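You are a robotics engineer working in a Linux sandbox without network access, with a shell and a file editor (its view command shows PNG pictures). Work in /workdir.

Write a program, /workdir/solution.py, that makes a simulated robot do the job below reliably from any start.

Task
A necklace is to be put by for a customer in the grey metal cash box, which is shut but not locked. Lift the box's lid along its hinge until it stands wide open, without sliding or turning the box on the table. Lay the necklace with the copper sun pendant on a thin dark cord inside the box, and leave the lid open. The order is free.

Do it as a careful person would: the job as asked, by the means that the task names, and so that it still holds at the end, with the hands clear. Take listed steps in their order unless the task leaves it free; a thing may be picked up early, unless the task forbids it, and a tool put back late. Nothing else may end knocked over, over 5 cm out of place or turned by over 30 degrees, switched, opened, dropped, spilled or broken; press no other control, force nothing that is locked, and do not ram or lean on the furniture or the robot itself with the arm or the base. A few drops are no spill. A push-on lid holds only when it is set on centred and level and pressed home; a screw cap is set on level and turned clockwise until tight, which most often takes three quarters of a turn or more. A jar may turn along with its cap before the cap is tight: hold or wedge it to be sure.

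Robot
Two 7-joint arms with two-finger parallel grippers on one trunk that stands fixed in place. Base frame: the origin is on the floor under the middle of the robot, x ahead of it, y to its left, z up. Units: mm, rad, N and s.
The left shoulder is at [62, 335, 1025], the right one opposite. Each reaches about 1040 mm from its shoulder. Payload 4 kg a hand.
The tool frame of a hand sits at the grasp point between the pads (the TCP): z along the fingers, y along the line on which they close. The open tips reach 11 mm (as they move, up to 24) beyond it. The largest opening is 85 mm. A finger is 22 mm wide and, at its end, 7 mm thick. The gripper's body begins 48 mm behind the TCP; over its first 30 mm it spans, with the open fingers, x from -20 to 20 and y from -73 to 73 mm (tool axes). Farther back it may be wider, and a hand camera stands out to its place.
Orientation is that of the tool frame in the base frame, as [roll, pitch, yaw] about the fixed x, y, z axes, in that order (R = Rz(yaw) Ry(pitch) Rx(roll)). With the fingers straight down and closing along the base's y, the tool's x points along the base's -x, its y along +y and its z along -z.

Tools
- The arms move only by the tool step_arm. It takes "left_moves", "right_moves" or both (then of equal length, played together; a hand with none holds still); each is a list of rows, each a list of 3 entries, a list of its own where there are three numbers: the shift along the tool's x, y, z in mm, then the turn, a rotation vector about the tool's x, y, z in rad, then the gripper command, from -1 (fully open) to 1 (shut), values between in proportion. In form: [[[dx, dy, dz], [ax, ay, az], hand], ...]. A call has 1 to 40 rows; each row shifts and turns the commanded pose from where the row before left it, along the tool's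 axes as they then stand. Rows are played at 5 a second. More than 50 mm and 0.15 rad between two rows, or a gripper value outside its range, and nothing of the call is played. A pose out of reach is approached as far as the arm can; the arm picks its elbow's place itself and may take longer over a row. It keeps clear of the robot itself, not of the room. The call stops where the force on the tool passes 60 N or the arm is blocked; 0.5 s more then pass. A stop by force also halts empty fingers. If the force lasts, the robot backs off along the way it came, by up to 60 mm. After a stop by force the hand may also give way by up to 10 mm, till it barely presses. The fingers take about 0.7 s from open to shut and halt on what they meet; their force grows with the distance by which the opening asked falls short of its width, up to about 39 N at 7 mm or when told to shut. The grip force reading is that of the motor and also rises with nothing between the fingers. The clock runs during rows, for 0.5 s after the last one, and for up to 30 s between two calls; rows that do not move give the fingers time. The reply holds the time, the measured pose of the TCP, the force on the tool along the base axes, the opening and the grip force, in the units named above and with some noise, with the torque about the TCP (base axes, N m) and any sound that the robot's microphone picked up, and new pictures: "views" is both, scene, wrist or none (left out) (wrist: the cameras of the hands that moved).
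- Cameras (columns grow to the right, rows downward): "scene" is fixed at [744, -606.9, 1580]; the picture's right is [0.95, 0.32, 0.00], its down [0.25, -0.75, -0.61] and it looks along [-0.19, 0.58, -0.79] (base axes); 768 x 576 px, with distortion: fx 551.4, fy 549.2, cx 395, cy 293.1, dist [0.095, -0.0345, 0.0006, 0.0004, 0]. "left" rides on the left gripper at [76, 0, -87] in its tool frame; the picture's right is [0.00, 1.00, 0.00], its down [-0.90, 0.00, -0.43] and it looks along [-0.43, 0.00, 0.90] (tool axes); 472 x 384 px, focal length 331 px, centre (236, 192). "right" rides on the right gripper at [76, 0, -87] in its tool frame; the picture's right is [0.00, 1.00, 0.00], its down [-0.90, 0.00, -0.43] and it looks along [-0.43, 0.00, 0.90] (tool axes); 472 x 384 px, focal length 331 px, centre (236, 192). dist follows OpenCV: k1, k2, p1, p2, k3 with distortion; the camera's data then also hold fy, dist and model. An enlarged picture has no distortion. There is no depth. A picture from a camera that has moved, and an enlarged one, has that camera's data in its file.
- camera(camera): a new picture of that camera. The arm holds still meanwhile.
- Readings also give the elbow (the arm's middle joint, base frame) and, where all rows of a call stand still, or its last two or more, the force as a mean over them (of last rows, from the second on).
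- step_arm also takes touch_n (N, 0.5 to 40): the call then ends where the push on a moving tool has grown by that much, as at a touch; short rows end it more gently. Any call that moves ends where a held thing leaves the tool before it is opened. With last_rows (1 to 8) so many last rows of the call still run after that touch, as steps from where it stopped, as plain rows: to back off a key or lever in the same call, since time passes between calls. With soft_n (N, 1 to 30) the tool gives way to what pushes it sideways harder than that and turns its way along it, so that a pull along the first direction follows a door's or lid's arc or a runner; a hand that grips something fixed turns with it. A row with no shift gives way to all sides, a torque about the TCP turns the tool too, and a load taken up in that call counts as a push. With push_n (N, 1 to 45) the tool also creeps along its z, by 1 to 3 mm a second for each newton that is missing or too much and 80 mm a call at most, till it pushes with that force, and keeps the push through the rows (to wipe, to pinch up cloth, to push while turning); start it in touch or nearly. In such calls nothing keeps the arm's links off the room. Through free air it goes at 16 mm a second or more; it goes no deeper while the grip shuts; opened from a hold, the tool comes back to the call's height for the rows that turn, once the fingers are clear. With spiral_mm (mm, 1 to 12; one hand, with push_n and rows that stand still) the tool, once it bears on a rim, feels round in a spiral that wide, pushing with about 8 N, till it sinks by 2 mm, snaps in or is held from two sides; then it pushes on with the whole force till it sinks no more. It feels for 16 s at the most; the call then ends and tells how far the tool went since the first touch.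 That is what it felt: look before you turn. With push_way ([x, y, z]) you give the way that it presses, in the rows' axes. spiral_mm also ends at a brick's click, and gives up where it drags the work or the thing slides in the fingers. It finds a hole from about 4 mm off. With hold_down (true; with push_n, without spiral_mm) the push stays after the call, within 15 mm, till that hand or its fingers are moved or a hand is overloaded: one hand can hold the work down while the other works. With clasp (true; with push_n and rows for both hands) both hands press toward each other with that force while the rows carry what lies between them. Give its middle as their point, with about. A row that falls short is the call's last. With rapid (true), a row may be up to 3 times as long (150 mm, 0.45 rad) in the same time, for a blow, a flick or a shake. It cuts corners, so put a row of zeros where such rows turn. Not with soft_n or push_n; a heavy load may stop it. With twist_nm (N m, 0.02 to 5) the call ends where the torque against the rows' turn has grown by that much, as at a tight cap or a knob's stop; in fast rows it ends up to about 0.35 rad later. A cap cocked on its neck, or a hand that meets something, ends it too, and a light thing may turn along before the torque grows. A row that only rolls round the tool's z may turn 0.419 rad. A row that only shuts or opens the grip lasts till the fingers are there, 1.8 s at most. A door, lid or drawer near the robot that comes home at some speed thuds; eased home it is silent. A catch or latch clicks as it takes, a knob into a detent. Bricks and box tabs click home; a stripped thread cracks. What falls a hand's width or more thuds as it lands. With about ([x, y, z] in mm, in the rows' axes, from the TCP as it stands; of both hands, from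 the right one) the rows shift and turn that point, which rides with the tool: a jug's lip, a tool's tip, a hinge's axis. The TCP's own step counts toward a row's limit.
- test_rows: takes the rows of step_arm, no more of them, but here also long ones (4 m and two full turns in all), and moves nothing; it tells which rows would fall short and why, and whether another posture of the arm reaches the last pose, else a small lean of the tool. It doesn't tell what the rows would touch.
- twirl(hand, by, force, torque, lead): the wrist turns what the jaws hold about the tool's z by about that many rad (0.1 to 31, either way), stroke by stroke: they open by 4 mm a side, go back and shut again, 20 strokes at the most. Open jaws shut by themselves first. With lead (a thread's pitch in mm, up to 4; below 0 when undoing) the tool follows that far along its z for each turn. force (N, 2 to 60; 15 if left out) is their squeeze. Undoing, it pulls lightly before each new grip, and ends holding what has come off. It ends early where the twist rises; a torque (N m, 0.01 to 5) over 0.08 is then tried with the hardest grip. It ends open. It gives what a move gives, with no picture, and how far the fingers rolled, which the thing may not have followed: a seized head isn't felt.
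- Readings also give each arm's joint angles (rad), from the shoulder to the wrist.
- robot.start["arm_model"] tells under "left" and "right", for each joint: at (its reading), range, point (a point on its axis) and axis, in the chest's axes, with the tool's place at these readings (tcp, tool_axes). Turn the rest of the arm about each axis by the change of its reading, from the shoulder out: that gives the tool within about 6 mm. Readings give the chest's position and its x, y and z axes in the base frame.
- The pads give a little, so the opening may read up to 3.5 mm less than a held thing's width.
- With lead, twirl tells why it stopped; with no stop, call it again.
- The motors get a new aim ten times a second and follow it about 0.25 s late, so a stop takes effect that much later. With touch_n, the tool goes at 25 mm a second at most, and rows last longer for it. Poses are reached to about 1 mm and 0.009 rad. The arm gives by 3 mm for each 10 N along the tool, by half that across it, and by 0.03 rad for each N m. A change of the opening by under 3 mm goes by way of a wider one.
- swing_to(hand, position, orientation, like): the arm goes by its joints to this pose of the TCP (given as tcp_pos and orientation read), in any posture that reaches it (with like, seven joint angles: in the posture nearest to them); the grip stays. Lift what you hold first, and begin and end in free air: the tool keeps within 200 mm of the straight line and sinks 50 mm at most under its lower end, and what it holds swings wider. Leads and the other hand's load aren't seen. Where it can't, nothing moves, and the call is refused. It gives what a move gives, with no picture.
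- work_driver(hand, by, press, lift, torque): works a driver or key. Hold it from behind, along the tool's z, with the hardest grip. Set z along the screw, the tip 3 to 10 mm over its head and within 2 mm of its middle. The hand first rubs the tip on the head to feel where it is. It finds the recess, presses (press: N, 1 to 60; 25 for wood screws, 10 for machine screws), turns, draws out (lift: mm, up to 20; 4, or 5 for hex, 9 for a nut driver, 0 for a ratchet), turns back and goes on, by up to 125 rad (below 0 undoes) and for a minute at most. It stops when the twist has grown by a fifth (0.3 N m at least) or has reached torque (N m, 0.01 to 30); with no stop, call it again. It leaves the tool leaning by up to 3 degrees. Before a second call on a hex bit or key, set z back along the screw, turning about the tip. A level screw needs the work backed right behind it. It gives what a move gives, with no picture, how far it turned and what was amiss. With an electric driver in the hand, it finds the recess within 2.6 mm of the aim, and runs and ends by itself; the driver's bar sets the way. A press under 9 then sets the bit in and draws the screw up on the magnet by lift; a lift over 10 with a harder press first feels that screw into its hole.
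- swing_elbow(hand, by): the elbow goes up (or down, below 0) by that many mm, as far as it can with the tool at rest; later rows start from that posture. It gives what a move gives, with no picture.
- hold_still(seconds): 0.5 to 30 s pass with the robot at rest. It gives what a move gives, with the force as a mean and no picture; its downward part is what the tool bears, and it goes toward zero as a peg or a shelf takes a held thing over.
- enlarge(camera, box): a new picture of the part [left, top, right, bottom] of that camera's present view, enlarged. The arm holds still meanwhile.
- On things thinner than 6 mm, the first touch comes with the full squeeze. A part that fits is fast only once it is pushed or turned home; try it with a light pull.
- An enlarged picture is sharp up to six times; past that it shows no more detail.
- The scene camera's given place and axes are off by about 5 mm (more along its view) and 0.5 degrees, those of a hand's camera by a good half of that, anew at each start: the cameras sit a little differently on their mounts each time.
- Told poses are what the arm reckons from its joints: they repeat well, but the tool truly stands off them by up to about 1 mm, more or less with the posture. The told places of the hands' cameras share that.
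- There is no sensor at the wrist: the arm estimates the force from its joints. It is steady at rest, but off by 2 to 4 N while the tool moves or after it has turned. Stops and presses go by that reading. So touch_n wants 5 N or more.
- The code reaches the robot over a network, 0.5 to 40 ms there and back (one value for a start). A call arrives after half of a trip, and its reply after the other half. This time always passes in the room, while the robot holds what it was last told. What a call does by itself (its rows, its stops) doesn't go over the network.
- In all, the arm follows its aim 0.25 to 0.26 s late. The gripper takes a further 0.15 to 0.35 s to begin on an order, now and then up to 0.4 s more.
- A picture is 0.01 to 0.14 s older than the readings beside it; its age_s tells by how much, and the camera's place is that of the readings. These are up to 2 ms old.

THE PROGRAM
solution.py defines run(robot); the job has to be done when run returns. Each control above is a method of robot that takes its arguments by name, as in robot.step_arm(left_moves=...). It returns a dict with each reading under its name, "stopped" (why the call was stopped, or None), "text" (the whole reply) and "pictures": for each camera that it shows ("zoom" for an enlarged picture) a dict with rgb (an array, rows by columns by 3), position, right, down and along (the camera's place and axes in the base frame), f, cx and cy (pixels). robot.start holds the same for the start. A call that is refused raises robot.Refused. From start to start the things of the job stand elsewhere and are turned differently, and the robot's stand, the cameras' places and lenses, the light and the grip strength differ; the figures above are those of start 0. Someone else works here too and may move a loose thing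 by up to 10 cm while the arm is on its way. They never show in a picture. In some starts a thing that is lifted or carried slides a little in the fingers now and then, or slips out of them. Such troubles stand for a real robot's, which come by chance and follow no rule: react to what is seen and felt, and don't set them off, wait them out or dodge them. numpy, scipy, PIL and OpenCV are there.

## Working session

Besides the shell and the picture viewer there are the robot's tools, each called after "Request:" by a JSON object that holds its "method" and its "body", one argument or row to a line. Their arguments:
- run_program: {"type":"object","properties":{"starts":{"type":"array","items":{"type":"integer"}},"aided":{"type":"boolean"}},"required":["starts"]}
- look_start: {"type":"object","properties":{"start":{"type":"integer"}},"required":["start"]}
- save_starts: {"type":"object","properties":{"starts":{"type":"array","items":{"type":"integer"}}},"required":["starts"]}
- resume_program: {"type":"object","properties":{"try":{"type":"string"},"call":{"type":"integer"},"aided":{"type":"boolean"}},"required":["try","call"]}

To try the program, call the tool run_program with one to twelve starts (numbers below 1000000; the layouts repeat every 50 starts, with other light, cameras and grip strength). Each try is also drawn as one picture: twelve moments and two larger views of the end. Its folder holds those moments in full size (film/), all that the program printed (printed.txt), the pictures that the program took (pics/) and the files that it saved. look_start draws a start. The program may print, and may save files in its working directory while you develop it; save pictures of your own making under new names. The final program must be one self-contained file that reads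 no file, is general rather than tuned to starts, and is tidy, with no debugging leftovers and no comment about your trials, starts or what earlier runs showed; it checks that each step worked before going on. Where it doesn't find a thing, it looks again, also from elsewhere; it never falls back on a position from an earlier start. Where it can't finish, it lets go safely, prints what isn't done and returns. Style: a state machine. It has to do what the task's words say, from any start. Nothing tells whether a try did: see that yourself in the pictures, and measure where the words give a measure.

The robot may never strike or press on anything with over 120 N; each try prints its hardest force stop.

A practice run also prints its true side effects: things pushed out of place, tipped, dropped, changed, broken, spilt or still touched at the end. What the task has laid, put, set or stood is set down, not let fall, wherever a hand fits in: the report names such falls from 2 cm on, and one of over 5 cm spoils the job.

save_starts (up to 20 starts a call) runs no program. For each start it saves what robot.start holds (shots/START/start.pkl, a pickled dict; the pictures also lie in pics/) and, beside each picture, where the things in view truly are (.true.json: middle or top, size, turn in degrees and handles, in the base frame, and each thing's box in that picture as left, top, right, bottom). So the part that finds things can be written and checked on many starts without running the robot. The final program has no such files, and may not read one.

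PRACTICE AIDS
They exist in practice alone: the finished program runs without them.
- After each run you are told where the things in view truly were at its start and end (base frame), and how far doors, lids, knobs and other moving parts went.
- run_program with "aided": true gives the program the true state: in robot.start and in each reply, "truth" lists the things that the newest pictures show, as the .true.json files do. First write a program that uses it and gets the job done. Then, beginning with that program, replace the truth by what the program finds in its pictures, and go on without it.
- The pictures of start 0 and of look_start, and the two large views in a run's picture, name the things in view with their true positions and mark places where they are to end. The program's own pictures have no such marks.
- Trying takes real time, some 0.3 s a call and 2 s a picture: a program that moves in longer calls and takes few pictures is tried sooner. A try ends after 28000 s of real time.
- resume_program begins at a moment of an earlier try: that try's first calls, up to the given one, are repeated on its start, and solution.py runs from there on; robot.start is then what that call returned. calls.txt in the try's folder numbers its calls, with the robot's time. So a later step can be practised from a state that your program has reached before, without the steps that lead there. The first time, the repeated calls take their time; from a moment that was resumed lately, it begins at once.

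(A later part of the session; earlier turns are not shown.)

Request:
{"method": "run_program", "body": {
  "starts": [3017,10000,20001,30003,40004,50005,60007,70008,80011,90025,100027,110010]
}}

```text
start 3017: the program ran to its end; ended at 134 s after 83 calls; force stops 0; side effects: none; picture: runs/055_start3017/film.png
truly, at the start (base frame, mm): lid of the cash box middle [729.0, -231.0, 828.0], turned to -0.0 degrees (shut 0.0, open 100.0); copper sun necklace middle [791.0, 284.0, 753.0], turned -90.0 degrees; cash box middle [726.0, -230.0, 777.0], turned -106.0 degrees; green stone pendant middle [681.0, 135.0, 759.0], turned -90.0 degrees; drop charm middle [677.0, 113.0, 756.0], turned -90.0 degrees; turquoise shell pendant middle [680.0, 82.0, 757.0], turned -90.0 degrees; dolphin charm middle [686.0, 103.0, 756.0], turned -90.0 degrees; copper bangle middle [697.0, 200.0, 756.0], turned -90.0 degrees; shell charm middle [702.0, 98.0, 756.0], turned -90.0 degrees; linen liner middle [702.0, 100.0, 753.0], turned -90.0 degrees; seahorse charm middle [709.0, 108.0, 758.0], turned -90.0 degrees; linen liner middle [702.0, 202.0, 754.0], turned -90.0 degrees; lapis pendant middle [722.0, 132.0, 758.0], turned -90.0 degrees; malachite sun pendant middle [685.0, 28.0, 758.0], turned -90.0 degrees; copper sun charm middle [716.0, 85.0, 758.0], turned -90.0 degrees; fish bead middle [726.0, 62.0, 757.0], turned -90.0 degrees
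truly, at the end (base frame, mm): lid of the cash box middle [838.0, -261.0, 878.0], turned to 100.0 degrees (shut 0.0, open 100.0); copper sun necklace middle [710.0, -238.0, 757.0], turned -34.0 degrees; open cash box top [730.0, -231.0, 753.0], turned -106.0 degrees; cash box middle [726.0, -230.0, 777.0], turned -106.0 degrees; cash box key middle [659.0, -219.0, 785.0], turned to 90.0 degrees (shut 0.0, open 90.0); beaded ring earring middle [684.0, 328.0, 752.0], turned -90.0 degrees; beaded ring earring middle [683.0, 355.0, 752.0], turned -90.0 degrees; wire heart earring middle [734.0, 318.0, 753.0], turned -90.0 degrees; wire heart earring middle [733.0, 353.0, 752.0], turned -90.0 degrees; fluted hoop earring middle [686.0, 410.0, 751.0], turned -90.0 degrees; rose quartz earring middle [743.0, 405.0, 754.0], turned -90.0 degrees; oval hoop earring middle [788.0, 328.0, 752.0], turned -90.0 degrees; lapis sun pendant middle [685.0, -27.0, 758.0], turned -90.0 degrees; oval hoop earring middle [791.0, 309.0, 752.0], turned -90.0 degrees; fluted hoop earring middle [688.0, 441.0, 751.0], turned -90.0 degrees; large hoop earring middle [791.0, 363.0, 751.0], turned -90.0 degrees
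truly, parts that move: lid of the cash box turns from 0 (shut) to 100 (open) degrees: -0 at the start, -0 to 100 on the way, 100 at the end; cash box key turns from 0 (shut) to 90 (open) degrees: 90 at the start, 90 to 90 on the way, 90 at the end
   box [731.0, -231.7, 750.7, 2.9] 0.0 0.93
   near lip 1.2 0.84 0.26 0.23
   box [733.7, -231.8, 749.4, 2.9] 100.0 0.89
   necklace 1.44 2.35 [750.5, 276.8, 751.5]
   again 2.11 [749.0, 276.5, 751.5] -1.0
   touch [0.02, -0.16, 5.97]
   lifted 2.7
   lifted 2.7
   over 2.89 100.0 0.85
   hang [0.38, 0.37, 0.43] [-102.5, 0.0, -42.5]
   box [733.2, -231.7, 749.2, 2.9] 100.0 0.89
   inside 0.5 37.0 0.84 -2.0 3.65

start 10000: the program ran to its end; ended at 138 s after 83 calls; force stops 0; side effects: none; picture: runs/055_start10000/film.png
truly, at the start (base frame, mm): lid of the cash box middle [667.0, -242.0, 828.0], turned to -0.0 degrees (shut 0.0, open 100.0); copper sun necklace middle [691.0, 284.0, 753.0], turned -90.0 degrees; cash box middle [670.0, -242.0, 777.0], turned 88.0 degrees; turquoise shell pendant middle [580.0, 82.0, 757.0], turned -90.0 degrees; drop charm middle [577.0, 113.0, 756.0], turned -90.0 degrees; green stone pendant middle [581.0, 135.0, 759.0], turned -90.0 degrees; dolphin charm middle [586.0, 103.0, 756.0], turned -90.0 degrees; malachite sun pendant middle [585.0, 28.0, 758.0], turned -90.0 degrees; shell charm middle [602.0, 98.0, 756.0], turned -90.0 degrees; linen liner middle [602.0, 100.0, 753.0], turned -90.0 degrees; seahorse charm middle [609.0, 108.0, 758.0], turned -90.0 degrees; copper sun charm middle [616.0, 85.0, 758.0], turned -90.0 degrees; lapis pendant middle [622.0, 132.0, 758.0], turned -90.0 degrees; fish bead middle [626.0, 62.0, 757.0], turned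 -90.0 degrees; lapis sun pendant middle [585.0, -27.0, 758.0], turned -90.0 degrees; linen liner middle [602.0, -2.0, 754.0], turned -90.0 degrees
truly, at the end (base frame, mm): lid of the cash box middle [554.0, -238.0, 878.0], turned to 100.0 degrees (shut 0.0, open 100.0); copper sun necklace middle [639.0, -246.0, 757.0], turned -10.0 degrees; open cash box top [665.0, -242.0, 753.0], turned 88.0 degrees; cash box middle [670.0, -242.0, 777.0], turned 88.0 degrees; cash box key middle [737.0, -238.0, 785.0], turned to 90.0 degrees (shut 0.0, open 90.0); jewellery brush middle [840.0, -290.0, 767.0], turned -90.0 degrees; oval hoop earring middle [688.0, 328.0, 752.0], turned -90.0 degrees; oval hoop earring middle [691.0, 309.0, 752.0], turned -90.0 degrees; large hoop earring middle [691.0, 363.0, 751.0], turned -90.0 degrees; oblong hoop earring middle [723.0, 329.0, 751.0], turned -90.0 degrees; thick hoop earring middle [726.0, 360.0, 752.0], turned -90.0 degrees; oblong hoop earring middle [726.0, 314.0, 751.0], turned -90.0 degrees; wire heart earring middle [634.0, 318.0, 753.0], turned -90.0 degrees; thick hoop earring middle [719.0, 380.0, 752.0], turned -90.0 degrees; large hoop earring middle [692.0, 387.0, 751.0], turned -90.0 degrees; wire heart earring middle [633.0, 353.0, 752.0], turned -90.0 degrees
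truly, parts that move: lid of the cash box turns from 0 (shut) to 100 (open) degrees: -0 at the start, -0 to 100 on the way, 100 at the end; cash box key turns from 0 (shut) to 90 (open) degrees: 90 at the start, 90 to 90 on the way, 90 at the end
   box [666.7, -241.9, 751.2, 6.2] 0.0 0.93
   near handle 0.8 0.89 0.47 0.24
   box [664.0, -241.3, 749.6, 6.2] 100.0 0.86
   necklace 2.07 2.47 [646.7, 276.7, 751.5]
   again 2.37 [646.5, 276.6, 751.5] -1.0
   touch [-0.57, 1.09, 5.97]
   lifted 2.9
   lifted 2.9
   over 0.98 100.0 0.93
   hang [0.43, 0.44, 0.44] [-97.5, 5.0, -37.5]
   box [664.2, -241.4, 749.4, 6.2] 100.0 0.86
   inside 0.59 36.0 0.91 -4.0 2.4

start 20001: the program ran to its end; ended at 143 s after 86 calls; force stops 0; side effects: none; picture: runs/055_start20001/film.png
truly, at the start (base frame, mm): lid of the cash box middle [633.0, -314.0, 828.0], turned to -0.0 degrees (shut 0.0, open 100.0); copper sun necklace middle [691.0, 234.0, 753.0], turned -90.0 degrees; cash box middle [630.0, -315.0, 777.0], turned -74.0 degrees; green stone pendant middle [581.0, 85.0, 759.0], turned -90.0 degrees; drop charm middle [577.0, 63.0, 756.0], turned -90.0 degrees; copper bangle middle [597.0, 150.0, 756.0], turned -90.0 degrees; dolphin charm middle [586.0, 53.0, 756.0], turned -90.0 degrees; turquoise shell pendant middle [580.0, 32.0, 757.0], turned -90.0 degrees; seahorse charm middle [609.0, 58.0, 758.0], turned -90.0 degrees; lapis pendant middle [622.0, 82.0, 758.0], turned -90.0 degrees; linen liner middle [602.0, 152.0, 754.0], turned -90.0 degrees; shell charm middle [602.0, 48.0, 756.0], turned -90.0 degrees; linen liner middle [602.0, 50.0, 753.0], turned -90.0 degrees; copper sun charm middle [616.0, 35.0, 758.0], turned -90.0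 degrees; malachite stone charm middle [595.0, 17.0, 757.0], turned -90.0 degrees; cash box key middle [567.0, -341.0, 785.0], turned to 90.0 degrees (shut 0.0, open 90.0)
truly, at the end (base frame, mm): lid of the cash box middle [742.0, -283.0, 878.0], turned to 100.0 degrees (shut 0.0, open 100.0); copper sun necklace middle [630.0, -300.0, 757.0], turned -129.0 degrees; open cash box top [635.0, -314.0, 753.0], turned -74.0 degrees; cash box middle [630.0, -315.0, 777.0], turned -74.0 degrees; cash box key middle [567.0, -340.0, 785.0], turned to 90.0 degrees (shut 0.0, open 90.0); large hoop earring middle [692.0, 337.0, 751.0], turned -90.0 degrees; large hoop earring middle [690.0, 313.0, 751.0], turned -90.0 degrees; rose quartz earring middle [643.0, 355.0, 754.0], turned -90.0 degrees; thick hoop earring middle [719.0, 330.0, 752.0], turned -90.0 degrees; thick hoop earring middle [726.0, 310.0, 752.0], turned -90.0 degrees; oval hoop earring middle [688.0, 278.0, 752.0], turned -90.0 degrees; round hoop earring middle [746.0, 325.0, 752.0], turned -90.0 degrees; wire heart earring middle [700.0, 395.0, 752.0], turned -90.0 degrees; wire heart earring middle [633.0, 303.0, 752.0], turned -90.0 degrees; oblong hoop earring middle [723.0, 279.0, 751.0], turned -90.0 degrees; round hoop earring middle [751.0, 308.0, 752.0], turned -90.0 degrees
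truly, parts that move: lid of the cash box turns from 0 (shut) to 100 (open) degrees: -0 at the start, -0 to 100 on the way, 100 at the end; cash box key turns from 0 (shut) to 90 (open) degrees: 90 at the start, 90 to 90 on the way, 90 at the end
   box [632.9, -313.5, 750.6, 3.4] 0.0 0.92
   near lip 1.7 0.74 0.37 0.38
   box [635.7, -312.3, 748.7, 3.4] 100.0 0.88
   necklace 2.15 2.47 [647.9, 226.6, 751.5]
   again 2.41 [647.7, 225.9, 751.5] -1.0
   touch [-0.18, -0.95, 6.27]
   lifted 2.6
   lifted 2.6
   over 0.82 100.0 0.83
   hang [0.44, 0.41, 0.4] [-92.5, -2.5, -60.0]
   box [635.8, -311.9, 748.7, 3.4] 100.0 0.89
   inside 0.52 35.0 0.59 -6.0 0.0

start 30003: the program ran to its end; ended at 136 s after 86 calls; force stops 0; side effects: none; picture: runs/055_start30003/film.png
truly, at the start (base frame, mm): lid of the cash box middle [688.0, -373.0, 828.0], turned to -0.0 degrees (shut 0.0, open 100.0); copper sun necklace middle [741.0, 284.0, 753.0], turned -90.0 degrees; cash box middle [689.0, -377.0, 777.0], turned 12.0 degrees; cash box key middle [709.0, -441.0, 785.0], turned to 90.0 degrees (shut 0.0, open 90.0); turquoise shell pendant middle [630.0, 82.0, 757.0], turned -90.0 degrees; drop charm middle [627.0, 113.0, 756.0], turned -90.0 degrees; green stone pendant middle [631.0, 135.0, 759.0], turned -90.0 degrees; dolphin charm middle [636.0, 103.0, 756.0], turned -90.0 degrees; malachite sun pendant middle [635.0, 28.0, 758.0], turned -90.0 degrees; shell charm middle [652.0, 98.0, 756.0], turned -90.0 degrees; linen liner middle [652.0, 100.0, 753.0], turned -90.0 degrees; seahorse charm middle [659.0, 108.0, 758.0], turned -90.0 degrees; lapis sun pendant middle [635.0, -27.0, 758.0], turned -90.0 degrees; copper sun charm middle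 [666.0, 85.0, 758.0], turned -90.0 degrees; linen liner middle [652.0, -2.0, 754.0], turned -90.0 degrees; lapis pendant middle [672.0, 132.0, 758.0], turned -90.0 degrees
truly, at the end (base frame, mm): lid of the cash box middle [666.0, -263.0, 878.0], turned to 100.0 degrees (shut 0.0, open 100.0); copper sun necklace middle [698.0, -381.0, 757.0], turned -87.0 degrees; open cash box top [689.0, -372.0, 753.0], turned 12.0 degrees; cash box middle [690.0, -377.0, 777.0], turned 12.0 degrees; cash box key middle [710.0, -441.0, 785.0], turned to 90.0 degrees (shut 0.0, open 90.0); wire heart earring middle [684.0, 318.0, 753.0], turned -90.0 degrees; wire heart earring middle [683.0, 353.0, 752.0], turned -90.0 degrees; oval hoop earring middle [738.0, 328.0, 752.0], turned -90.0 degrees; beaded ring earring middle [634.0, 328.0, 752.0], turned -89.0 degrees; rose quartz earring middle [693.0, 405.0, 754.0], turned -90.0 degrees; oval hoop earring middle [741.0, 309.0, 752.0], turned -90.0 degrees; beaded ring earring middle [633.0, 355.0, 752.0], turned -90.0 degrees; large hoop earring middle [741.0, 363.0, 751.0], turned -90.0 degrees; large hoop earring middle [742.0, 387.0, 751.0], turned -90.0 degrees; oblong hoop earring middle [773.0, 329.0, 751.0], turned -90.0 degrees; thick hoop earring middle [776.0, 360.0, 752.0], turned -90.0 degrees
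truly, parts that move: lid of the cash box turns from 0 (shut) to 100 (open) degrees: -0 at the start, -0 to 100 on the way, 100 at the end; cash box key turns from 0 (shut) to 90 (open) degrees: 90 at the start, 90 to 90 on the way, 90 at the end
   box [688.2, -373.1, 750.1, 4.9] 0.0 0.93
   near handle 0.0 0.87 0.88 0.2
   box [688.1, -372.2, 748.8, 4.9] 100.0 0.83
   necklace 1.92 2.42 [697.2, 275.0, 751.5]
   again 2.35 [697.5, 275.5, 751.5] -1.0
   touch [0.68, 0.93, 6.27]
   lifted 2.8
   lifted 2.8
   over 2.33 100.0 0.86
   hang [0.45, 0.42, 0.41] [-100.0, -2.5, -35.0]
   box [687.9, -372.1, 749.0, 4.9] 100.0 0.85
   inside 0.69 37.0 0.89 -4.0 0.85

start 40004: the program ran to its end; ended at 153 s after 86 calls; force stops 0; side effects: none; picture: runs/055_start40004/film.png
truly, at the start (base frame, mm): lid of the cash box middle [647.0, -345.0, 828.0], turned to -0.0 degrees (shut 0.0, open 100.0); copper sun necklace middle [691.0, 284.0, 753.0], turned -90.0 degrees; cash box middle [650.0, -347.0, 777.0], turned 55.0 degrees; malachite sun pendant middle [585.0, 28.0, 758.0], turned -90.0 degrees; lapis sun pendant middle [585.0, -27.0, 758.0], turned -90.0 degrees; turquoise shell pendant middle [580.0, 82.0, 757.0], turned -90.0 degrees; drop charm middle [577.0, 113.0, 756.0], turned -90.0 degrees; linen liner middle [602.0, -2.0, 754.0], turned -90.0 degrees; dolphin charm middle [586.0, 103.0, 756.0], turned -90.0 degrees; green stone pendant middle [581.0, 135.0, 759.0], turned -90.0 degrees; shell charm middle [602.0, 98.0, 756.0], turned -90.0 degrees; linen liner middle [602.0, 100.0, 753.0], turned -90.0 degrees; garnet sun pendant middle [625.0, 0.0, 758.0], turned -90.0 degrees; cash box key middle [709.0, -380.0, 785.0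], turned to 90.0 degrees (shut 0.0, open 90.0); copper sun charm middle [616.0, 85.0, 758.0], turned -90.0 degrees; seahorse charm middle [609.0, 108.0, 758.0], turned -90.0 degrees
truly, at the end (base frame, mm): lid of the cash box middle [554.0, -279.0, 878.0], turned to 100.0 degrees (shut 0.0, open 100.0); copper sun necklace middle [625.0, -345.0, 757.0], turned -53.0 degrees; open cash box top [645.0, -344.0, 753.0], turned 55.0 degrees; cash box middle [648.0, -346.0, 777.0], turned 55.0 degrees; cash box key middle [707.0, -379.0, 785.0], turned to 90.0 degrees (shut 0.0, open 90.0); oval hoop earring middle [688.0, 328.0, 752.0], turned -90.0 degrees; oval hoop earring middle [691.0, 309.0, 752.0], turned -90.0 degrees; large hoop earring middle [691.0, 363.0, 751.0], turned -90.0 degrees; oblong hoop earring middle [723.0, 329.0, 751.0], turned -90.0 degrees; oblong hoop earring middle [726.0, 314.0, 751.0], turned -90.0 degrees; thick hoop earring middle [726.0, 360.0, 752.0], turned -90.0 degrees; wire heart earring middle [634.0, 318.0, 753.0], turned -90.0 degrees; thick hoop earring middle [719.0, 380.0, 752.0], turned -90.0 degrees; large hoop earring middle [692.0, 387.0, 751.0], turned -90.0 degrees; wire heart earring middle [633.0, 353.0, 752.0], turned -90.0 degrees; round hoop earring middle [751.0, 358.0, 752.0], turned -90.0 degrees
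truly, parts that move: lid of the cash box turns from 0 (shut) to 100 (open) degrees: -0 at the start, -0 to 100 on the way, 100 at the end; cash box key turns from 0 (shut) to 90 (open) degrees: 90 at the start, 90 to 90 on the way, 90 at the end
   box [646.6, -343.3, 750.7, 5.7] 0.0 0.94
   near handle 0.55 0.88 0.7 0.07
   box [643.8, -342.4, 749.1, 5.7] 100.0 0.82
   necklace 2.41 2.52 [646.5, 275.7, 751.5]
   again 2.49 [646.2, 275.6, 751.5] -1.0
   touch [-0.63, -1.17, 6.27]
   lifted 2.9
   lifted 2.9
   over 1.12 100.0 0.85
   hang [0.45, 0.42, 0.47] [-92.5, 0.0, -52.5]
   box [643.6, -342.3, 748.8, 5.7] 100.0 0.81
   inside 0.54 37.0 0.98 -2.0 2.55

start 50005: the program ran to its end; ended at 145 s after 86 calls; force stops 0; side effects: none; picture: runs/055_start50005/film.png
truly, at the start (base frame, mm): lid of the cash box middle [646.0, -401.0, 828.0], turned to -0.0 degrees (shut 0.0, open 100.0); copper sun necklace middle [691.0, 284.0, 753.0], turned -90.0 degrees; cash box middle [648.0, -403.0, 777.0], turned 44.0 degrees; malachite sun pendant middle [585.0, 28.0, 758.0], turned -90.0 degrees; turquoise shell pendant middle [580.0, 82.0, 757.0], turned -90.0 degrees; dolphin charm middle [586.0, 103.0, 756.0], turned -90.0 degrees; drop charm middle [577.0, 113.0, 756.0], turned -90.0 degrees; fish bead middle [626.0, 62.0, 757.0], turned -90.0 degrees; shell charm middle [602.0, 98.0, 756.0], turned -90.0 degrees; lapis sun pendant middle [585.0, -27.0, 758.0], turned -90.0 degrees; copper sun charm middle [616.0, 86.0, 758.0], turned -90.0 degrees; linen liner middle [602.0, -2.0, 754.0], turned -90.0 degrees; seahorse charm middle [609.0, 108.0, 758.0], turned -90.0 degrees; linen liner middle [602.0, 100.0, 753.0], turned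 -90.0 degrees; green stone pendant middle [581.0, 135.0, 759.0], turned -90.0 degrees; garnet sun pendant middle [625.0, 0.0, 758.0], turned -90.0 degrees
truly, at the end (base frame, mm): lid of the cash box middle [566.0, -319.0, 878.0], turned to 100.0 degrees (shut 0.0, open 100.0); copper sun necklace middle [623.0, -392.0, 757.0], turned -60.0 degrees; open cash box top [644.0, -398.0, 753.0], turned 44.0 degrees; cash box middle [647.0, -402.0, 777.0], turned 44.0 degrees; cash box key middle [699.0, -445.0, 785.0], turned to 90.0 degrees (shut 0.0, open 90.0); oval hoop earring middle [688.0, 328.0, 752.0], turned -90.0 degrees; oval hoop earring middle [691.0, 309.0, 752.0], turned -90.0 degrees; large hoop earring middle [690.0, 363.0, 751.0], turned -90.0 degrees; oblong hoop earring middle [723.0, 329.0, 751.0], turned -90.0 degrees; oblong hoop earring middle [726.0, 314.0, 751.0], turned -90.0 degrees; thick hoop earring middle [726.0, 360.0, 752.0], turned -90.0 degrees; wire heart earring middle [634.0, 318.0, 753.0], turned -90.0 degrees; thick hoop earring middle [719.0, 380.0, 752.0], turned -90.0 degrees; large hoop earring middle [692.0, 387.0, 751.0], turned -90.0 degrees; wire heart earring middle [633.0, 353.0, 752.0], turned -90.0 degrees; round hoop earring middle [751.0, 358.0, 752.0], turned -90.0 degrees
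truly, parts that move: lid of the cash box turns from 0 (shut) to 100 (open) degrees: -0 at the start, -0 to 100 on the way, 100 at the end; cash box key turns from 0 (shut) to 90 (open) degrees: 90 at the start, 90 to 90 on the way, 90 at the end
   box [645.0, -399.5, 750.8, 5.5] 0.0 0.93
   near handle 0.03 0.82 -0.35 1.65
   box [642.5, -396.9, 749.2, 5.5] 100.0 0.84
   necklace 1.4 2.35 [649.1, 275.2, 751.5]
   again 2.08 [647.7, 274.8, 751.5] -1.0
   touch [-0.14, 0.94, 6.17]
   lifted 2.8
   lifted 2.8
   over 1.36 100.0 0.8
   hang [0.41, 0.38, 0.42] [-97.5, -2.5, -50.0]
   box [642.2, -397.1, 749.3, 5.5] 100.0 0.84
   inside 0.51 37.0 0.97 -2.0 2.4

start 60007: the program ran to its end; ended at 152 s after 90 calls; force stops 0; side effects: none; picture: runs/055_start60007/film.png
truly, at the start (base frame, mm): lid of the cash box middle [753.0, -295.0, 828.0], turned to -0.0 degrees (shut 0.0, open 100.0); copper sun necklace middle [791.0, 234.0, 753.0], turned -90.0 degrees; cash box middle [750.0, -296.0, 777.0], turned -75.0 degrees; cash box key middle [687.0, -321.0, 785.0], turned to 90.0 degrees (shut 0.0, open 90.0); green stone pendant middle [681.0, 85.0, 759.0], turned -90.0 degrees; drop charm middle [677.0, 63.0, 756.0], turned -90.0 degrees; turquoise shell pendant middle [680.0, 32.0, 757.0], turned -90.0 degrees; dolphin charm middle [686.0, 53.0, 756.0], turned -90.0 degrees; shell charm middle [702.0, 48.0, 756.0], turned -90.0 degrees; copper bangle middle [697.0, 150.0, 756.0], turned -90.0 degrees; linen liner middle [702.0, 50.0, 753.0], turned -90.0 degrees; malachite sun pendant middle [685.0, -22.0, 758.0], turned -90.0 degrees; seahorse charm middle [709.0, 58.0, 758.0], turned -90.0 degrees; linen liner middle [702.0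, 152.0, 754.0], turned -90.0 degrees; lapis pendant middle [722.0, 82.0, 758.0], turned -90.0 degrees; copper sun charm middle [716.0, 35.0, 758.0], turned -90.0 degrees
truly, at the end (base frame, mm): lid of the cash box middle [870.0, -262.0, 878.0], turned to 100.0 degrees (shut 0.0, open 100.0); copper sun necklace middle [766.0, -278.0, 757.0], turned -131.0 degrees; open cash box top [763.0, -293.0, 753.0], turned -74.0 degrees; cash box middle [759.0, -294.0, 777.0], turned -74.0 degrees; cash box key middle [696.0, -320.0, 785.0], turned to 90.0 degrees (shut 0.0, open 90.0); fluted hoop earring middle [686.0, 360.0, 751.0], turned -90.0 degrees; beaded ring earring middle [683.0, 305.0, 752.0], turned -90.0 degrees; rose quartz earring middle [743.0, 355.0, 754.0], turned -90.0 degrees; wire heart earring middle [733.0, 303.0, 752.0], turned -90.0 degrees; beaded ring earring middle [684.0, 278.0, 752.0], turned -90.0 degrees; fluted hoop earring middle [688.0, 391.0, 751.0], turned -90.0 degrees; wire heart earring middle [734.0, 268.0, 753.0], turned -90.0 degrees; rose quartz earring middle [736.0, 408.0, 754.0], turned -90.0 degrees; large hoop earring middle [792.0, 337.0, 751.0], turned -90.0 degrees; large hoop earring middle [790.0, 313.0, 751.0], turned -90.0 degrees; oval hoop earring middle [788.0, 278.0, 752.0], turned -90.0 degrees
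truly, parts that move: lid of the cash box turns from 0 (shut) to 100 (open) degrees: -0 at the start, -0 to 100 on the way, 100 at the end; cash box key turns from 0 (shut) to 90 (open) degrees: 90 at the start, 90 to 90 on the way, 90 at the end
   box [740.1, -660.0, 750.0, 3.1] 0.0 0.25
   box [756.1, -295.0, 750.7, 3.4] 0.0 0.85
   near lip 1.45 0.51 0.88 0.07
   box [766.8, -291.6, 748.7, 3.4] 100.0 0.87
   necklace 2.43 2.53 [746.8, 225.3, 751.5]
   again 2.5 [746.5, 224.0, 751.5] -1.0
   touch [-0.07, 0.06, 5.87]
   lifted 2.8
   lifted 2.8
   over 0.91 100.0 0.87
   hang [0.49, 0.43, 0.43] [-95.0, 0.0, -60.0]
   box [766.7, -291.8, 748.9, 3.4] 100.0 0.87
   inside 0.47 32.0 0.83 -2.0 2.16

start 70008: the program ran to its end; ended at 142 s after 84 calls; force stops 0; side effects: none; picture: runs/055_start70008/film.png
truly, at the start (base frame, mm): lid of the cash box middle [789.0, -227.0, 828.0], turned to -0.0 degrees (shut 0.0, open 100.0); copper sun necklace middle [791.0, 334.0, 753.0], turned -90.0 degrees; cash box middle [785.0, -227.0, 777.0], turned -86.0 degrees; turquoise shell pendant middle [680.0, 132.0, 757.0], turned -90.0 degrees; malachite sun pendant middle [685.0, 78.0, 758.0], turned -90.0 degrees; lapis sun pendant middle [685.0, 23.0, 758.0], turned -90.0 degrees; drop charm middle [677.0, 163.0, 756.0], turned -90.0 degrees; dolphin charm middle [686.0, 153.0, 756.0], turned -90.0 degrees; green stone pendant middle [681.0, 185.0, 759.0], turned -90.0 degrees; linen liner middle [702.0, 48.0, 754.0], turned -90.0 degrees; shell charm middle [702.0, 148.0, 756.0], turned -90.0 degrees; linen liner middle [702.0, 150.0, 753.0], turned -90.0 degrees; seahorse charm middle [709.0, 158.0, 758.0], turned -90.0 degrees;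 copper sun charm middle [716.0, 135.0, 758.0], turned -90.0 degrees; fish bead middle [726.0, 112.0, 757.0], turned -90.0 degrees; garnet sun pendant middle [725.0, 50.0, 758.0], turned -90.0 degrees
truly, at the end (base frame, mm): lid of the cash box middle [902.0, -220.0, 878.0], turned to 100.0 degrees (shut 0.0, open 100.0); copper sun necklace middle [765.0, -235.0, 757.0], turned -12.0 degrees; open cash box top [791.0, -227.0, 753.0], turned -86.0 degrees; cash box middle [786.0, -227.0, 777.0], turned -86.0 degrees; cash box key middle [719.0, -239.0, 785.0], turned to 90.0 degrees (shut 0.0, open 90.0); beaded ring earring middle [684.0, 378.0, 752.0], turned -90.0 degrees; wire heart earring middle [734.0, 368.0, 753.0], turned -90.0 degrees; beaded ring earring middle [683.0, 405.0, 752.0], turned -90.0 degrees; copper bangle middle [697.0, 250.0, 756.0], turned -90.0 degrees; linen liner middle [702.0, 252.0, 754.0], turned -90.0 degrees; wide plain copper ring middle [777.0, 251.0, 765.0], turned -90.0 degrees; wire heart earring middle [733.0, 403.0, 752.0], turned -90.0 degrees; jasper copper ring middle [790.0, 275.0, 757.0], turned -90.0 degrees; oval hoop earring middle [791.0, 359.0, 752.0], turned -90.0 degrees; oval hoop earring middle [788.0, 378.0, 752.0], turned -90.0 degrees; jewellery brush middle [940.0, -240.0, 767.0], turned -90.0 degrees
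truly, parts that move: lid of the cash box turns from 0 (shut) to 100 (open) degrees: -0 at the start, -0 to 100 on the way, 100 at the end; cash box key turns from 0 (shut) to 90 (open) degrees: 90 at the start, 90 to 90 on the way, 90 at the end
   box [788.8, -229.6, 750.3, 3.2] 0.0 0.87
   near lip 1.2 0.79 0.42 0.44
   box [791.8, -229.7, 747.8, 3.2] 100.0 0.89
   necklace 1.25 2.3 [748.0, 326.4, 751.5]
   again 2.01 [747.7, 325.1, 751.5] -1.0
   touch [1.4, -0.08, 6.57]
   lifted 2.9
   lifted 2.9
   over 0.87 100.0 0.85
   hang [0.36, 0.36, 0.4] [-100.0, -5.0, -50.0]
   box [791.3, -229.6, 748.2, 3.2] 100.0 0.86
   inside 0.51 31.0 0.74 -4.0 2.16

start 80011: the program ran to its end; ended at 152 s after 84 calls; force stops 0; side effects: none; picture: runs/055_start80011/film.png
truly, at the start (base frame, mm): lid of the cash box middle [608.0, -419.0, 828.0], turned to -0.0 degrees (shut 0.0, open 100.0); copper sun necklace middle [691.0, 234.0, 753.0], turned -90.0 degrees; cash box middle [611.0, -420.0, 777.0], turned 78.0 degrees; cash box key middle [679.0, -427.0, 785.0], turned to 90.0 degrees (shut 0.0, open 90.0); turquoise shell pendant middle [580.0, 32.0, 757.0], turned -90.0 degrees; malachite sun pendant middle [585.0, -22.0, 758.0], turned -90.0 degrees; lapis sun pendant middle [585.0, -77.0, 758.0], turned -90.0 degrees; drop charm middle [577.0, 63.0, 756.0], turned -90.0 degrees; dolphin charm middle [586.0, 53.0, 756.0], turned -90.0 degrees; green stone pendant middle [581.0, 85.0, 759.0], turned -90.0 degrees; linen liner middle [602.0, -52.0, 754.0], turned -90.0 degrees; shell charm middle [602.0, 48.0, 756.0], turned -90.0 degrees; linen liner middle [602.0, 50.0, 753.0], turned -90.0 degrees; seahorse charm middle [609.0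, 58.0, 758.0], turned -90.0 degrees; copper sun charm middle [616.0, 35.0, 758.0], turned -90.0 degrees; fish bead middle [626.0, 12.0, 757.0], turned -90.0 degrees
truly, at the end (base frame, mm): lid of the cash box middle [498.0, -395.0, 878.0], turned to 100.0 degrees (shut 0.0, open 100.0); copper sun necklace middle [575.0, -422.0, 757.0], turned -25.0 degrees; open cash box top [607.0, -419.0, 753.0], turned 78.0 degrees; cash box middle [611.0, -420.0, 777.0], turned 78.0 degrees; cash box key middle [678.0, -427.0, 785.0], turned to 90.0 degrees (shut 0.0, open 90.0); large hoop earring middle [692.0, 337.0, 751.0], turned -90.0 degrees; thick hoop earring middle [719.0, 330.0, 752.0], turned -90.0 degrees; rose quartz earring middle [643.0, 355.0, 754.0], turned -90.0 degrees; thick hoop earring middle [726.0, 310.0, 752.0], turned -90.0 degrees; round hoop earring middle [746.0, 325.0, 752.0], turned -90.0 degrees; oval hoop earring middle [688.0, 278.0, 752.0], turned -90.0 degrees; wire heart earring middle [700.0, 395.0, 752.0], turned -90.0 degrees; wire heart earring middle [633.0, 303.0, 752.0], turned -90.0 degrees; round hoop earring middle [751.0, 308.0, 752.0], turned -90.0 degrees; citrine earring middle [758.0, 376.0, 753.0], turned -90.0 degrees; oval hoop earring middle [691.0, 259.0, 752.0], turned -90.0 degrees
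truly, parts that move: lid of the cash box turns from 0 (shut) to 100 (open) degrees: -0 at the start, -0 to 100 on the way, 100 at the end; cash box key turns from 0 (shut) to 90 (open) degrees: 90 at the start, 90 to 90 on the way, 90 at the end
   box [608.0, -420.7, 750.2, 6.1] 0.0 0.92
   near handle 1.05 0.84 0.7 1.85
   box [605.7, -420.7, 748.9, 6.1] 100.0 0.78
   necklace 1.66 2.45 [646.6, 225.3, 751.5]
   again 2.25 [646.4, 224.6, 751.5] -1.0
   touch [0.24, -0.23, 6.17]
   lifted 2.7
   lifted 2.7
   over 0.64 100.0 0.81
   hang [0.39, 0.37, 0.38] [-90.0, 0.0, -57.5]
   box [606.0, -420.6, 748.8, 6.1] 100.0 0.82
   inside 0.54 37.0 0.93 -4.0 2.68

start 90025: the program ran to its end; ended at 142 s after 80 calls; force stops 0; side effects: none; picture: runs/055_start90025/film.png
truly, at the start (base frame, mm): lid of the cash box middle [713.0, -333.0, 828.0], turned to -0.0 degrees (shut 0.0, open 100.0); copper sun necklace middle [691.0, 284.0, 753.0], turned -90.0 degrees; cash box middle [709.0, -333.0, 777.0], turned -92.0 degrees; malachite sun pendant middle [585.0, 28.0, 758.0], turned -90.0 degrees; turquoise shell pendant middle [580.0, 82.0, 757.0], turned -90.0 degrees; lapis sun pendant middle [585.0, -27.0, 758.0], turned -90.0 degrees; linen liner middle [602.0, -2.0, 754.0], turned -90.0 degrees; fish bead middle [626.0, 62.0, 757.0], turned -90.0 degrees; garnet sun pendant middle [625.0, 0.0, 758.0], turned -90.0 degrees; dolphin charm middle [586.0, 103.0, 756.0], turned -90.0 degrees; drop charm middle [577.0, 113.0, 756.0], turned -90.0 degrees; copper sun charm middle [616.0, 85.0, 758.0], turned -90.0 degrees; shell charm middle [602.0, 98.0, 756.0], turned -90.0 degrees; seahorse charm middle [609.0, 108.0, 758.0], turned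 -90.0 degrees; linen liner middle [602.0, 100.0, 753.0], turned -90.0 degrees; green stone pendant middle [581.0, 135.0, 759.0], turned -90.0 degrees
truly, at the end (base frame, mm): lid of the cash box middle [826.0, -337.0, 878.0], turned to 100.0 degrees (shut 0.0, open 100.0); copper sun necklace middle [686.0, -339.0, 757.0], turned -17.0 degrees; open cash box top [715.0, -333.0, 753.0], turned -92.0 degrees; cash box middle [710.0, -333.0, 777.0], turned -92.0 degrees; cash box key middle [643.0, -338.0, 785.0], turned to 90.0 degrees (shut 0.0, open 90.0); oval hoop earring middle [688.0, 328.0, 752.0], turned -90.0 degrees; oval hoop earring middle [691.0, 309.0, 752.0], turned -90.0 degrees; large hoop earring middle [691.0, 363.0, 751.0], turned -90.0 degrees; oblong hoop earring middle [723.0, 329.0, 751.0], turned -90.0 degrees; thick hoop earring middle [726.0, 360.0, 752.0], turned -90.0 degrees; oblong hoop earring middle [726.0, 314.0, 751.0], turned -90.0 degrees; wire heart earring middle [634.0, 318.0, 753.0], turned -90.0 degrees; thick hoop earring middle [719.0, 380.0, 752.0], turned -90.0 degrees; large hoop earring middle [692.0, 387.0, 751.0], turned -90.0 degrees; wire heart earring middle [633.0, 353.0, 752.0], turned -90.0 degrees; round hoop earring middle [751.0, 358.0, 752.0], turned -90.0 degrees
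truly, parts that move: lid of the cash box turns from 0 (shut) to 100 (open) degrees: -0 at the start, -0 to 100 on the way, 100 at the end; cash box key turns from 0 (shut) to 90 (open) degrees: 90 at the start, 90 to 90 on the way, 90 at the end; start key of the ultrasonic cleaner slides from 0 (shut) to 2 (open) mm: -0 at the start, -0 to -0 on the way, -0 at the end
   box [712.7, -330.4, 750.1, 3.1] 0.0 0.91
   near lip 1.7 0.72 1.07 0.28
   box [715.3, -330.6, 748.5, 3.1] 100.0 0.85
   necklace 1.39 2.36 [648.4, 274.8, 751.5]
   again 2.11 [647.0, 275.0, 751.5] -1.0
   touch [-0.03, 0.18, 6.27]
   lifted 2.9
   lifted 2.9
   over 0.46 100.0 0.84
   hang [0.38, 0.37, 0.46] [-95.0, -5.0, -52.5]
   box [715.2, -330.1, 748.5, 3.1] 100.0 0.85
   inside 0.57 36.0 0.73 0.0 2.55

start 100027: the program ran to its end; ended at 157 s after 86 calls; force stops 0; side effects: none; picture: runs/055_start100027/film.png
truly, at the start (base frame, mm): lid of the cash box middle [605.0, -333.0, 828.0], turned to -0.0 degrees (shut 0.0, open 100.0); copper sun necklace middle [691.0, 334.0, 753.0], turned -90.0 degrees; cash box middle [601.0, -333.0, 777.0], turned -87.0 degrees; cash box key middle [535.0, -344.0, 785.0], turned to 90.0 degrees (shut 0.0, open 90.0); lapis sun pendant middle [585.0, 23.0, 758.0], turned -90.0 degrees; malachite sun pendant middle [585.0, 78.0, 758.0], turned -90.0 degrees; linen liner middle [602.0, 48.0, 754.0], turned -90.0 degrees; turquoise shell pendant middle [580.0, 132.0, 757.0], turned -90.0 degrees; garnet sun pendant middle [625.0, 50.0, 758.0], turned -90.0 degrees; drop charm middle [577.0, 163.0, 756.0], turned -90.0 degrees; dolphin charm middle [586.0, 153.0, 756.0], turned -90.0 degrees
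truly, at the end (base frame, mm): lid of the cash box middle [718.0, -327.0, 878.0], turned to 100.0 degrees (shut 0.0, open 100.0); copper sun necklace middle [603.0, -319.0, 757.0], turned -140.0 degrees; open cash box top [607.0, -333.0, 753.0], turned -87.0 degrees; cash box middle [602.0, -333.0, 777.0], turned -87.0 degrees; cash box key middle [535.0, -344.0, 785.0], turned to 90.0 degrees (shut 0.0, open 90.0); carnelian copper ring middle [738.0, 263.0, 766.0], turned -91.0 degrees; wide plain copper ring middle [677.0, 251.0, 765.0], turned -90.0 degrees; jasper copper ring middle [690.0, 275.0, 757.0], turned -90.0 degrees; oval hoop earring middle [691.0, 359.0, 752.0], turned -90.0 degrees; narrow plain copper ring middle [751.0, 282.0, 760.0], turned -90.0 degrees; oval hoop earring middle [688.0, 378.0, 752.0], turned -90.0 degrees; oblong hoop earring middle [726.0, 364.0, 751.0], turned -90.0 degrees; carnelian earring middle [794.0, 266.0, 772.0], turned -90.0 degrees; moonstone silver ring middle [716.0, 261.0, 757.0], turned -90.0 degrees; oblong hoop earring middle [723.0, 379.0, 751.0], turned -90.0 degrees; wire heart earring middle [634.0, 368.0, 753.0], turned -90.0 degrees
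truly, parts that move: lid of the cash box turns from 0 (shut) to 100 (open) degrees: -0 at the start, -0 to 100 on the way, 100 at the end; cash box key turns from 0 (shut) to 90 (open) degrees: 90 at the start, 90 to 90 on the way, 90 at the end
   box [607.5, -331.0, 751.1, 3.2] 0.0 0.91
   near lip 1.95 0.74 0.77 0.21
   box [610.1, -329.9, 749.1, 3.2] 100.0 0.87
   necklace 1.53 2.39 [647.9, 325.9, 751.5]
   again 2.14 [647.3, 324.8, 751.5] -1.0
   touch [-0.91, 1.39, 6.27]
   lifted 2.8
   lifted 2.8
   over 1.01 100.0 0.79
   hang [0.43, 0.4, 0.39] [-97.5, 0.0, -32.5]
   box [610.0, -330.2, 749.0, 3.2] 100.0 0.86
   inside 0.46 37.0 0.82 0.0 2.16

start 110010: the program ran to its end; ended at 149 s after 83 calls; force stops 0; side effects: none; picture: runs/055_start110010/film.png
truly, at the start (base frame, mm): lid of the cash box middle [695.0, -291.0, 828.0], turned to -0.0 degrees (shut 0.0, open 100.0); copper sun necklace middle [741.0, 234.0, 753.0], turned -90.0 degrees; cash box middle [692.0, -293.0, 777.0], turned -66.0 degrees; cash box key middle [633.0, -326.0, 785.0], turned to 90.0 degrees (shut 0.0, open 90.0); green stone pendant middle [631.0, 85.0, 759.0], turned -90.0 degrees; drop charm middle [627.0, 63.0, 756.0], turned -90.0 degrees; turquoise shell pendant middle [630.0, 32.0, 757.0], turned -90.0 degrees; dolphin charm middle [636.0, 53.0, 756.0], turned -90.0 degrees; shell charm middle [652.0, 48.0, 756.0], turned -90.0 degrees; seahorse charm middle [659.0, 58.0, 758.0], turned -90.0 degrees; linen liner middle [652.0, 50.0, 753.0], turned -90.0 degrees; malachite sun pendant middle [635.0, -22.0, 758.0], turned -90.0 degrees; lapis pendant middle [672.0, 82.0, 758.0], turned -90.0 degrees; copper sun charm middle [666.0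, 36.0, 758.0], turned -90.0 degrees; copper bangle middle [647.0, 150.0, 756.0], turned -90.0 degrees; fish bead middle [676.0, 12.0, 757.0], turned -90.0 degrees
truly, at the end (base frame, mm): lid of the cash box middle [805.0, -243.0, 878.0], turned to 100.0 degrees (shut 0.0, open 100.0); copper sun necklace middle [702.0, -269.0, 757.0], turned -121.0 degrees; open cash box top [704.0, -288.0, 753.0], turned -66.0 degrees; cash box middle [699.0, -290.0, 777.0], turned -66.0 degrees; cash box key middle [641.0, -324.0, 785.0], turned to 90.0 degrees (shut 0.0, open 90.0); rose quartz earring middle [693.0, 355.0, 754.0], turned -90.0 degrees; wire heart earring middle [683.0, 303.0, 752.0], turned -90.0 degrees; large hoop earring middle [742.0, 337.0, 751.0], turned -90.0 degrees; large hoop earring middle [740.0, 313.0, 751.0], turned -90.0 degrees; wire heart earring middle [684.0, 268.0, 753.0], turned -90.0 degrees; fluted hoop earring middle [636.0, 360.0, 751.0], turned -90.0 degrees; rose quartz earring middle [686.0, 409.0, 754.0], turned -90.0 degrees; beaded ring earring middle [633.0, 305.0, 752.0], turned -90.0 degrees; oval hoop earring middle [738.0, 278.0, 752.0], turned -90.0 degrees; thick hoop earring middle [769.0, 330.0, 752.0], turned -90.0 degrees; beaded ring earring middle [634.0, 278.0, 752.0], turned -90.0 degrees
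truly, parts that move: lid of the cash box turns from 0 (shut) to 100 (open) degrees: -0 at the start, -0 to 100 on the way, 100 at the end; cash box key turns from 0 (shut) to 90 (open) degrees: 90 at the start, 90 to 90 on the way, 90 at the end
   box [696.9, -290.1, 751.2, 3.5] 0.0 0.91
   near lip 1.45 0.84 1.04 0.33
   box [706.1, -286.2, 749.0, 3.6] 100.0 0.86
   necklace 1.69 2.43 [696.6, 223.7, 751.5]
   again 2.27 [696.5, 224.5, 751.5] -1.0
   touch [0.21, 0.41, 6.37]
   lifted 2.8
   lifted 2.5
   over 1.25 100.0 0.83
   hang [0.43, 0.42, 0.42] [-95.0, 0.0, -55.0]
   box [706.0, -286.6, 749.2, 3.6] 100.0 0.85
   inside 0.57 35.0 0.86 -2.0 3.6
```

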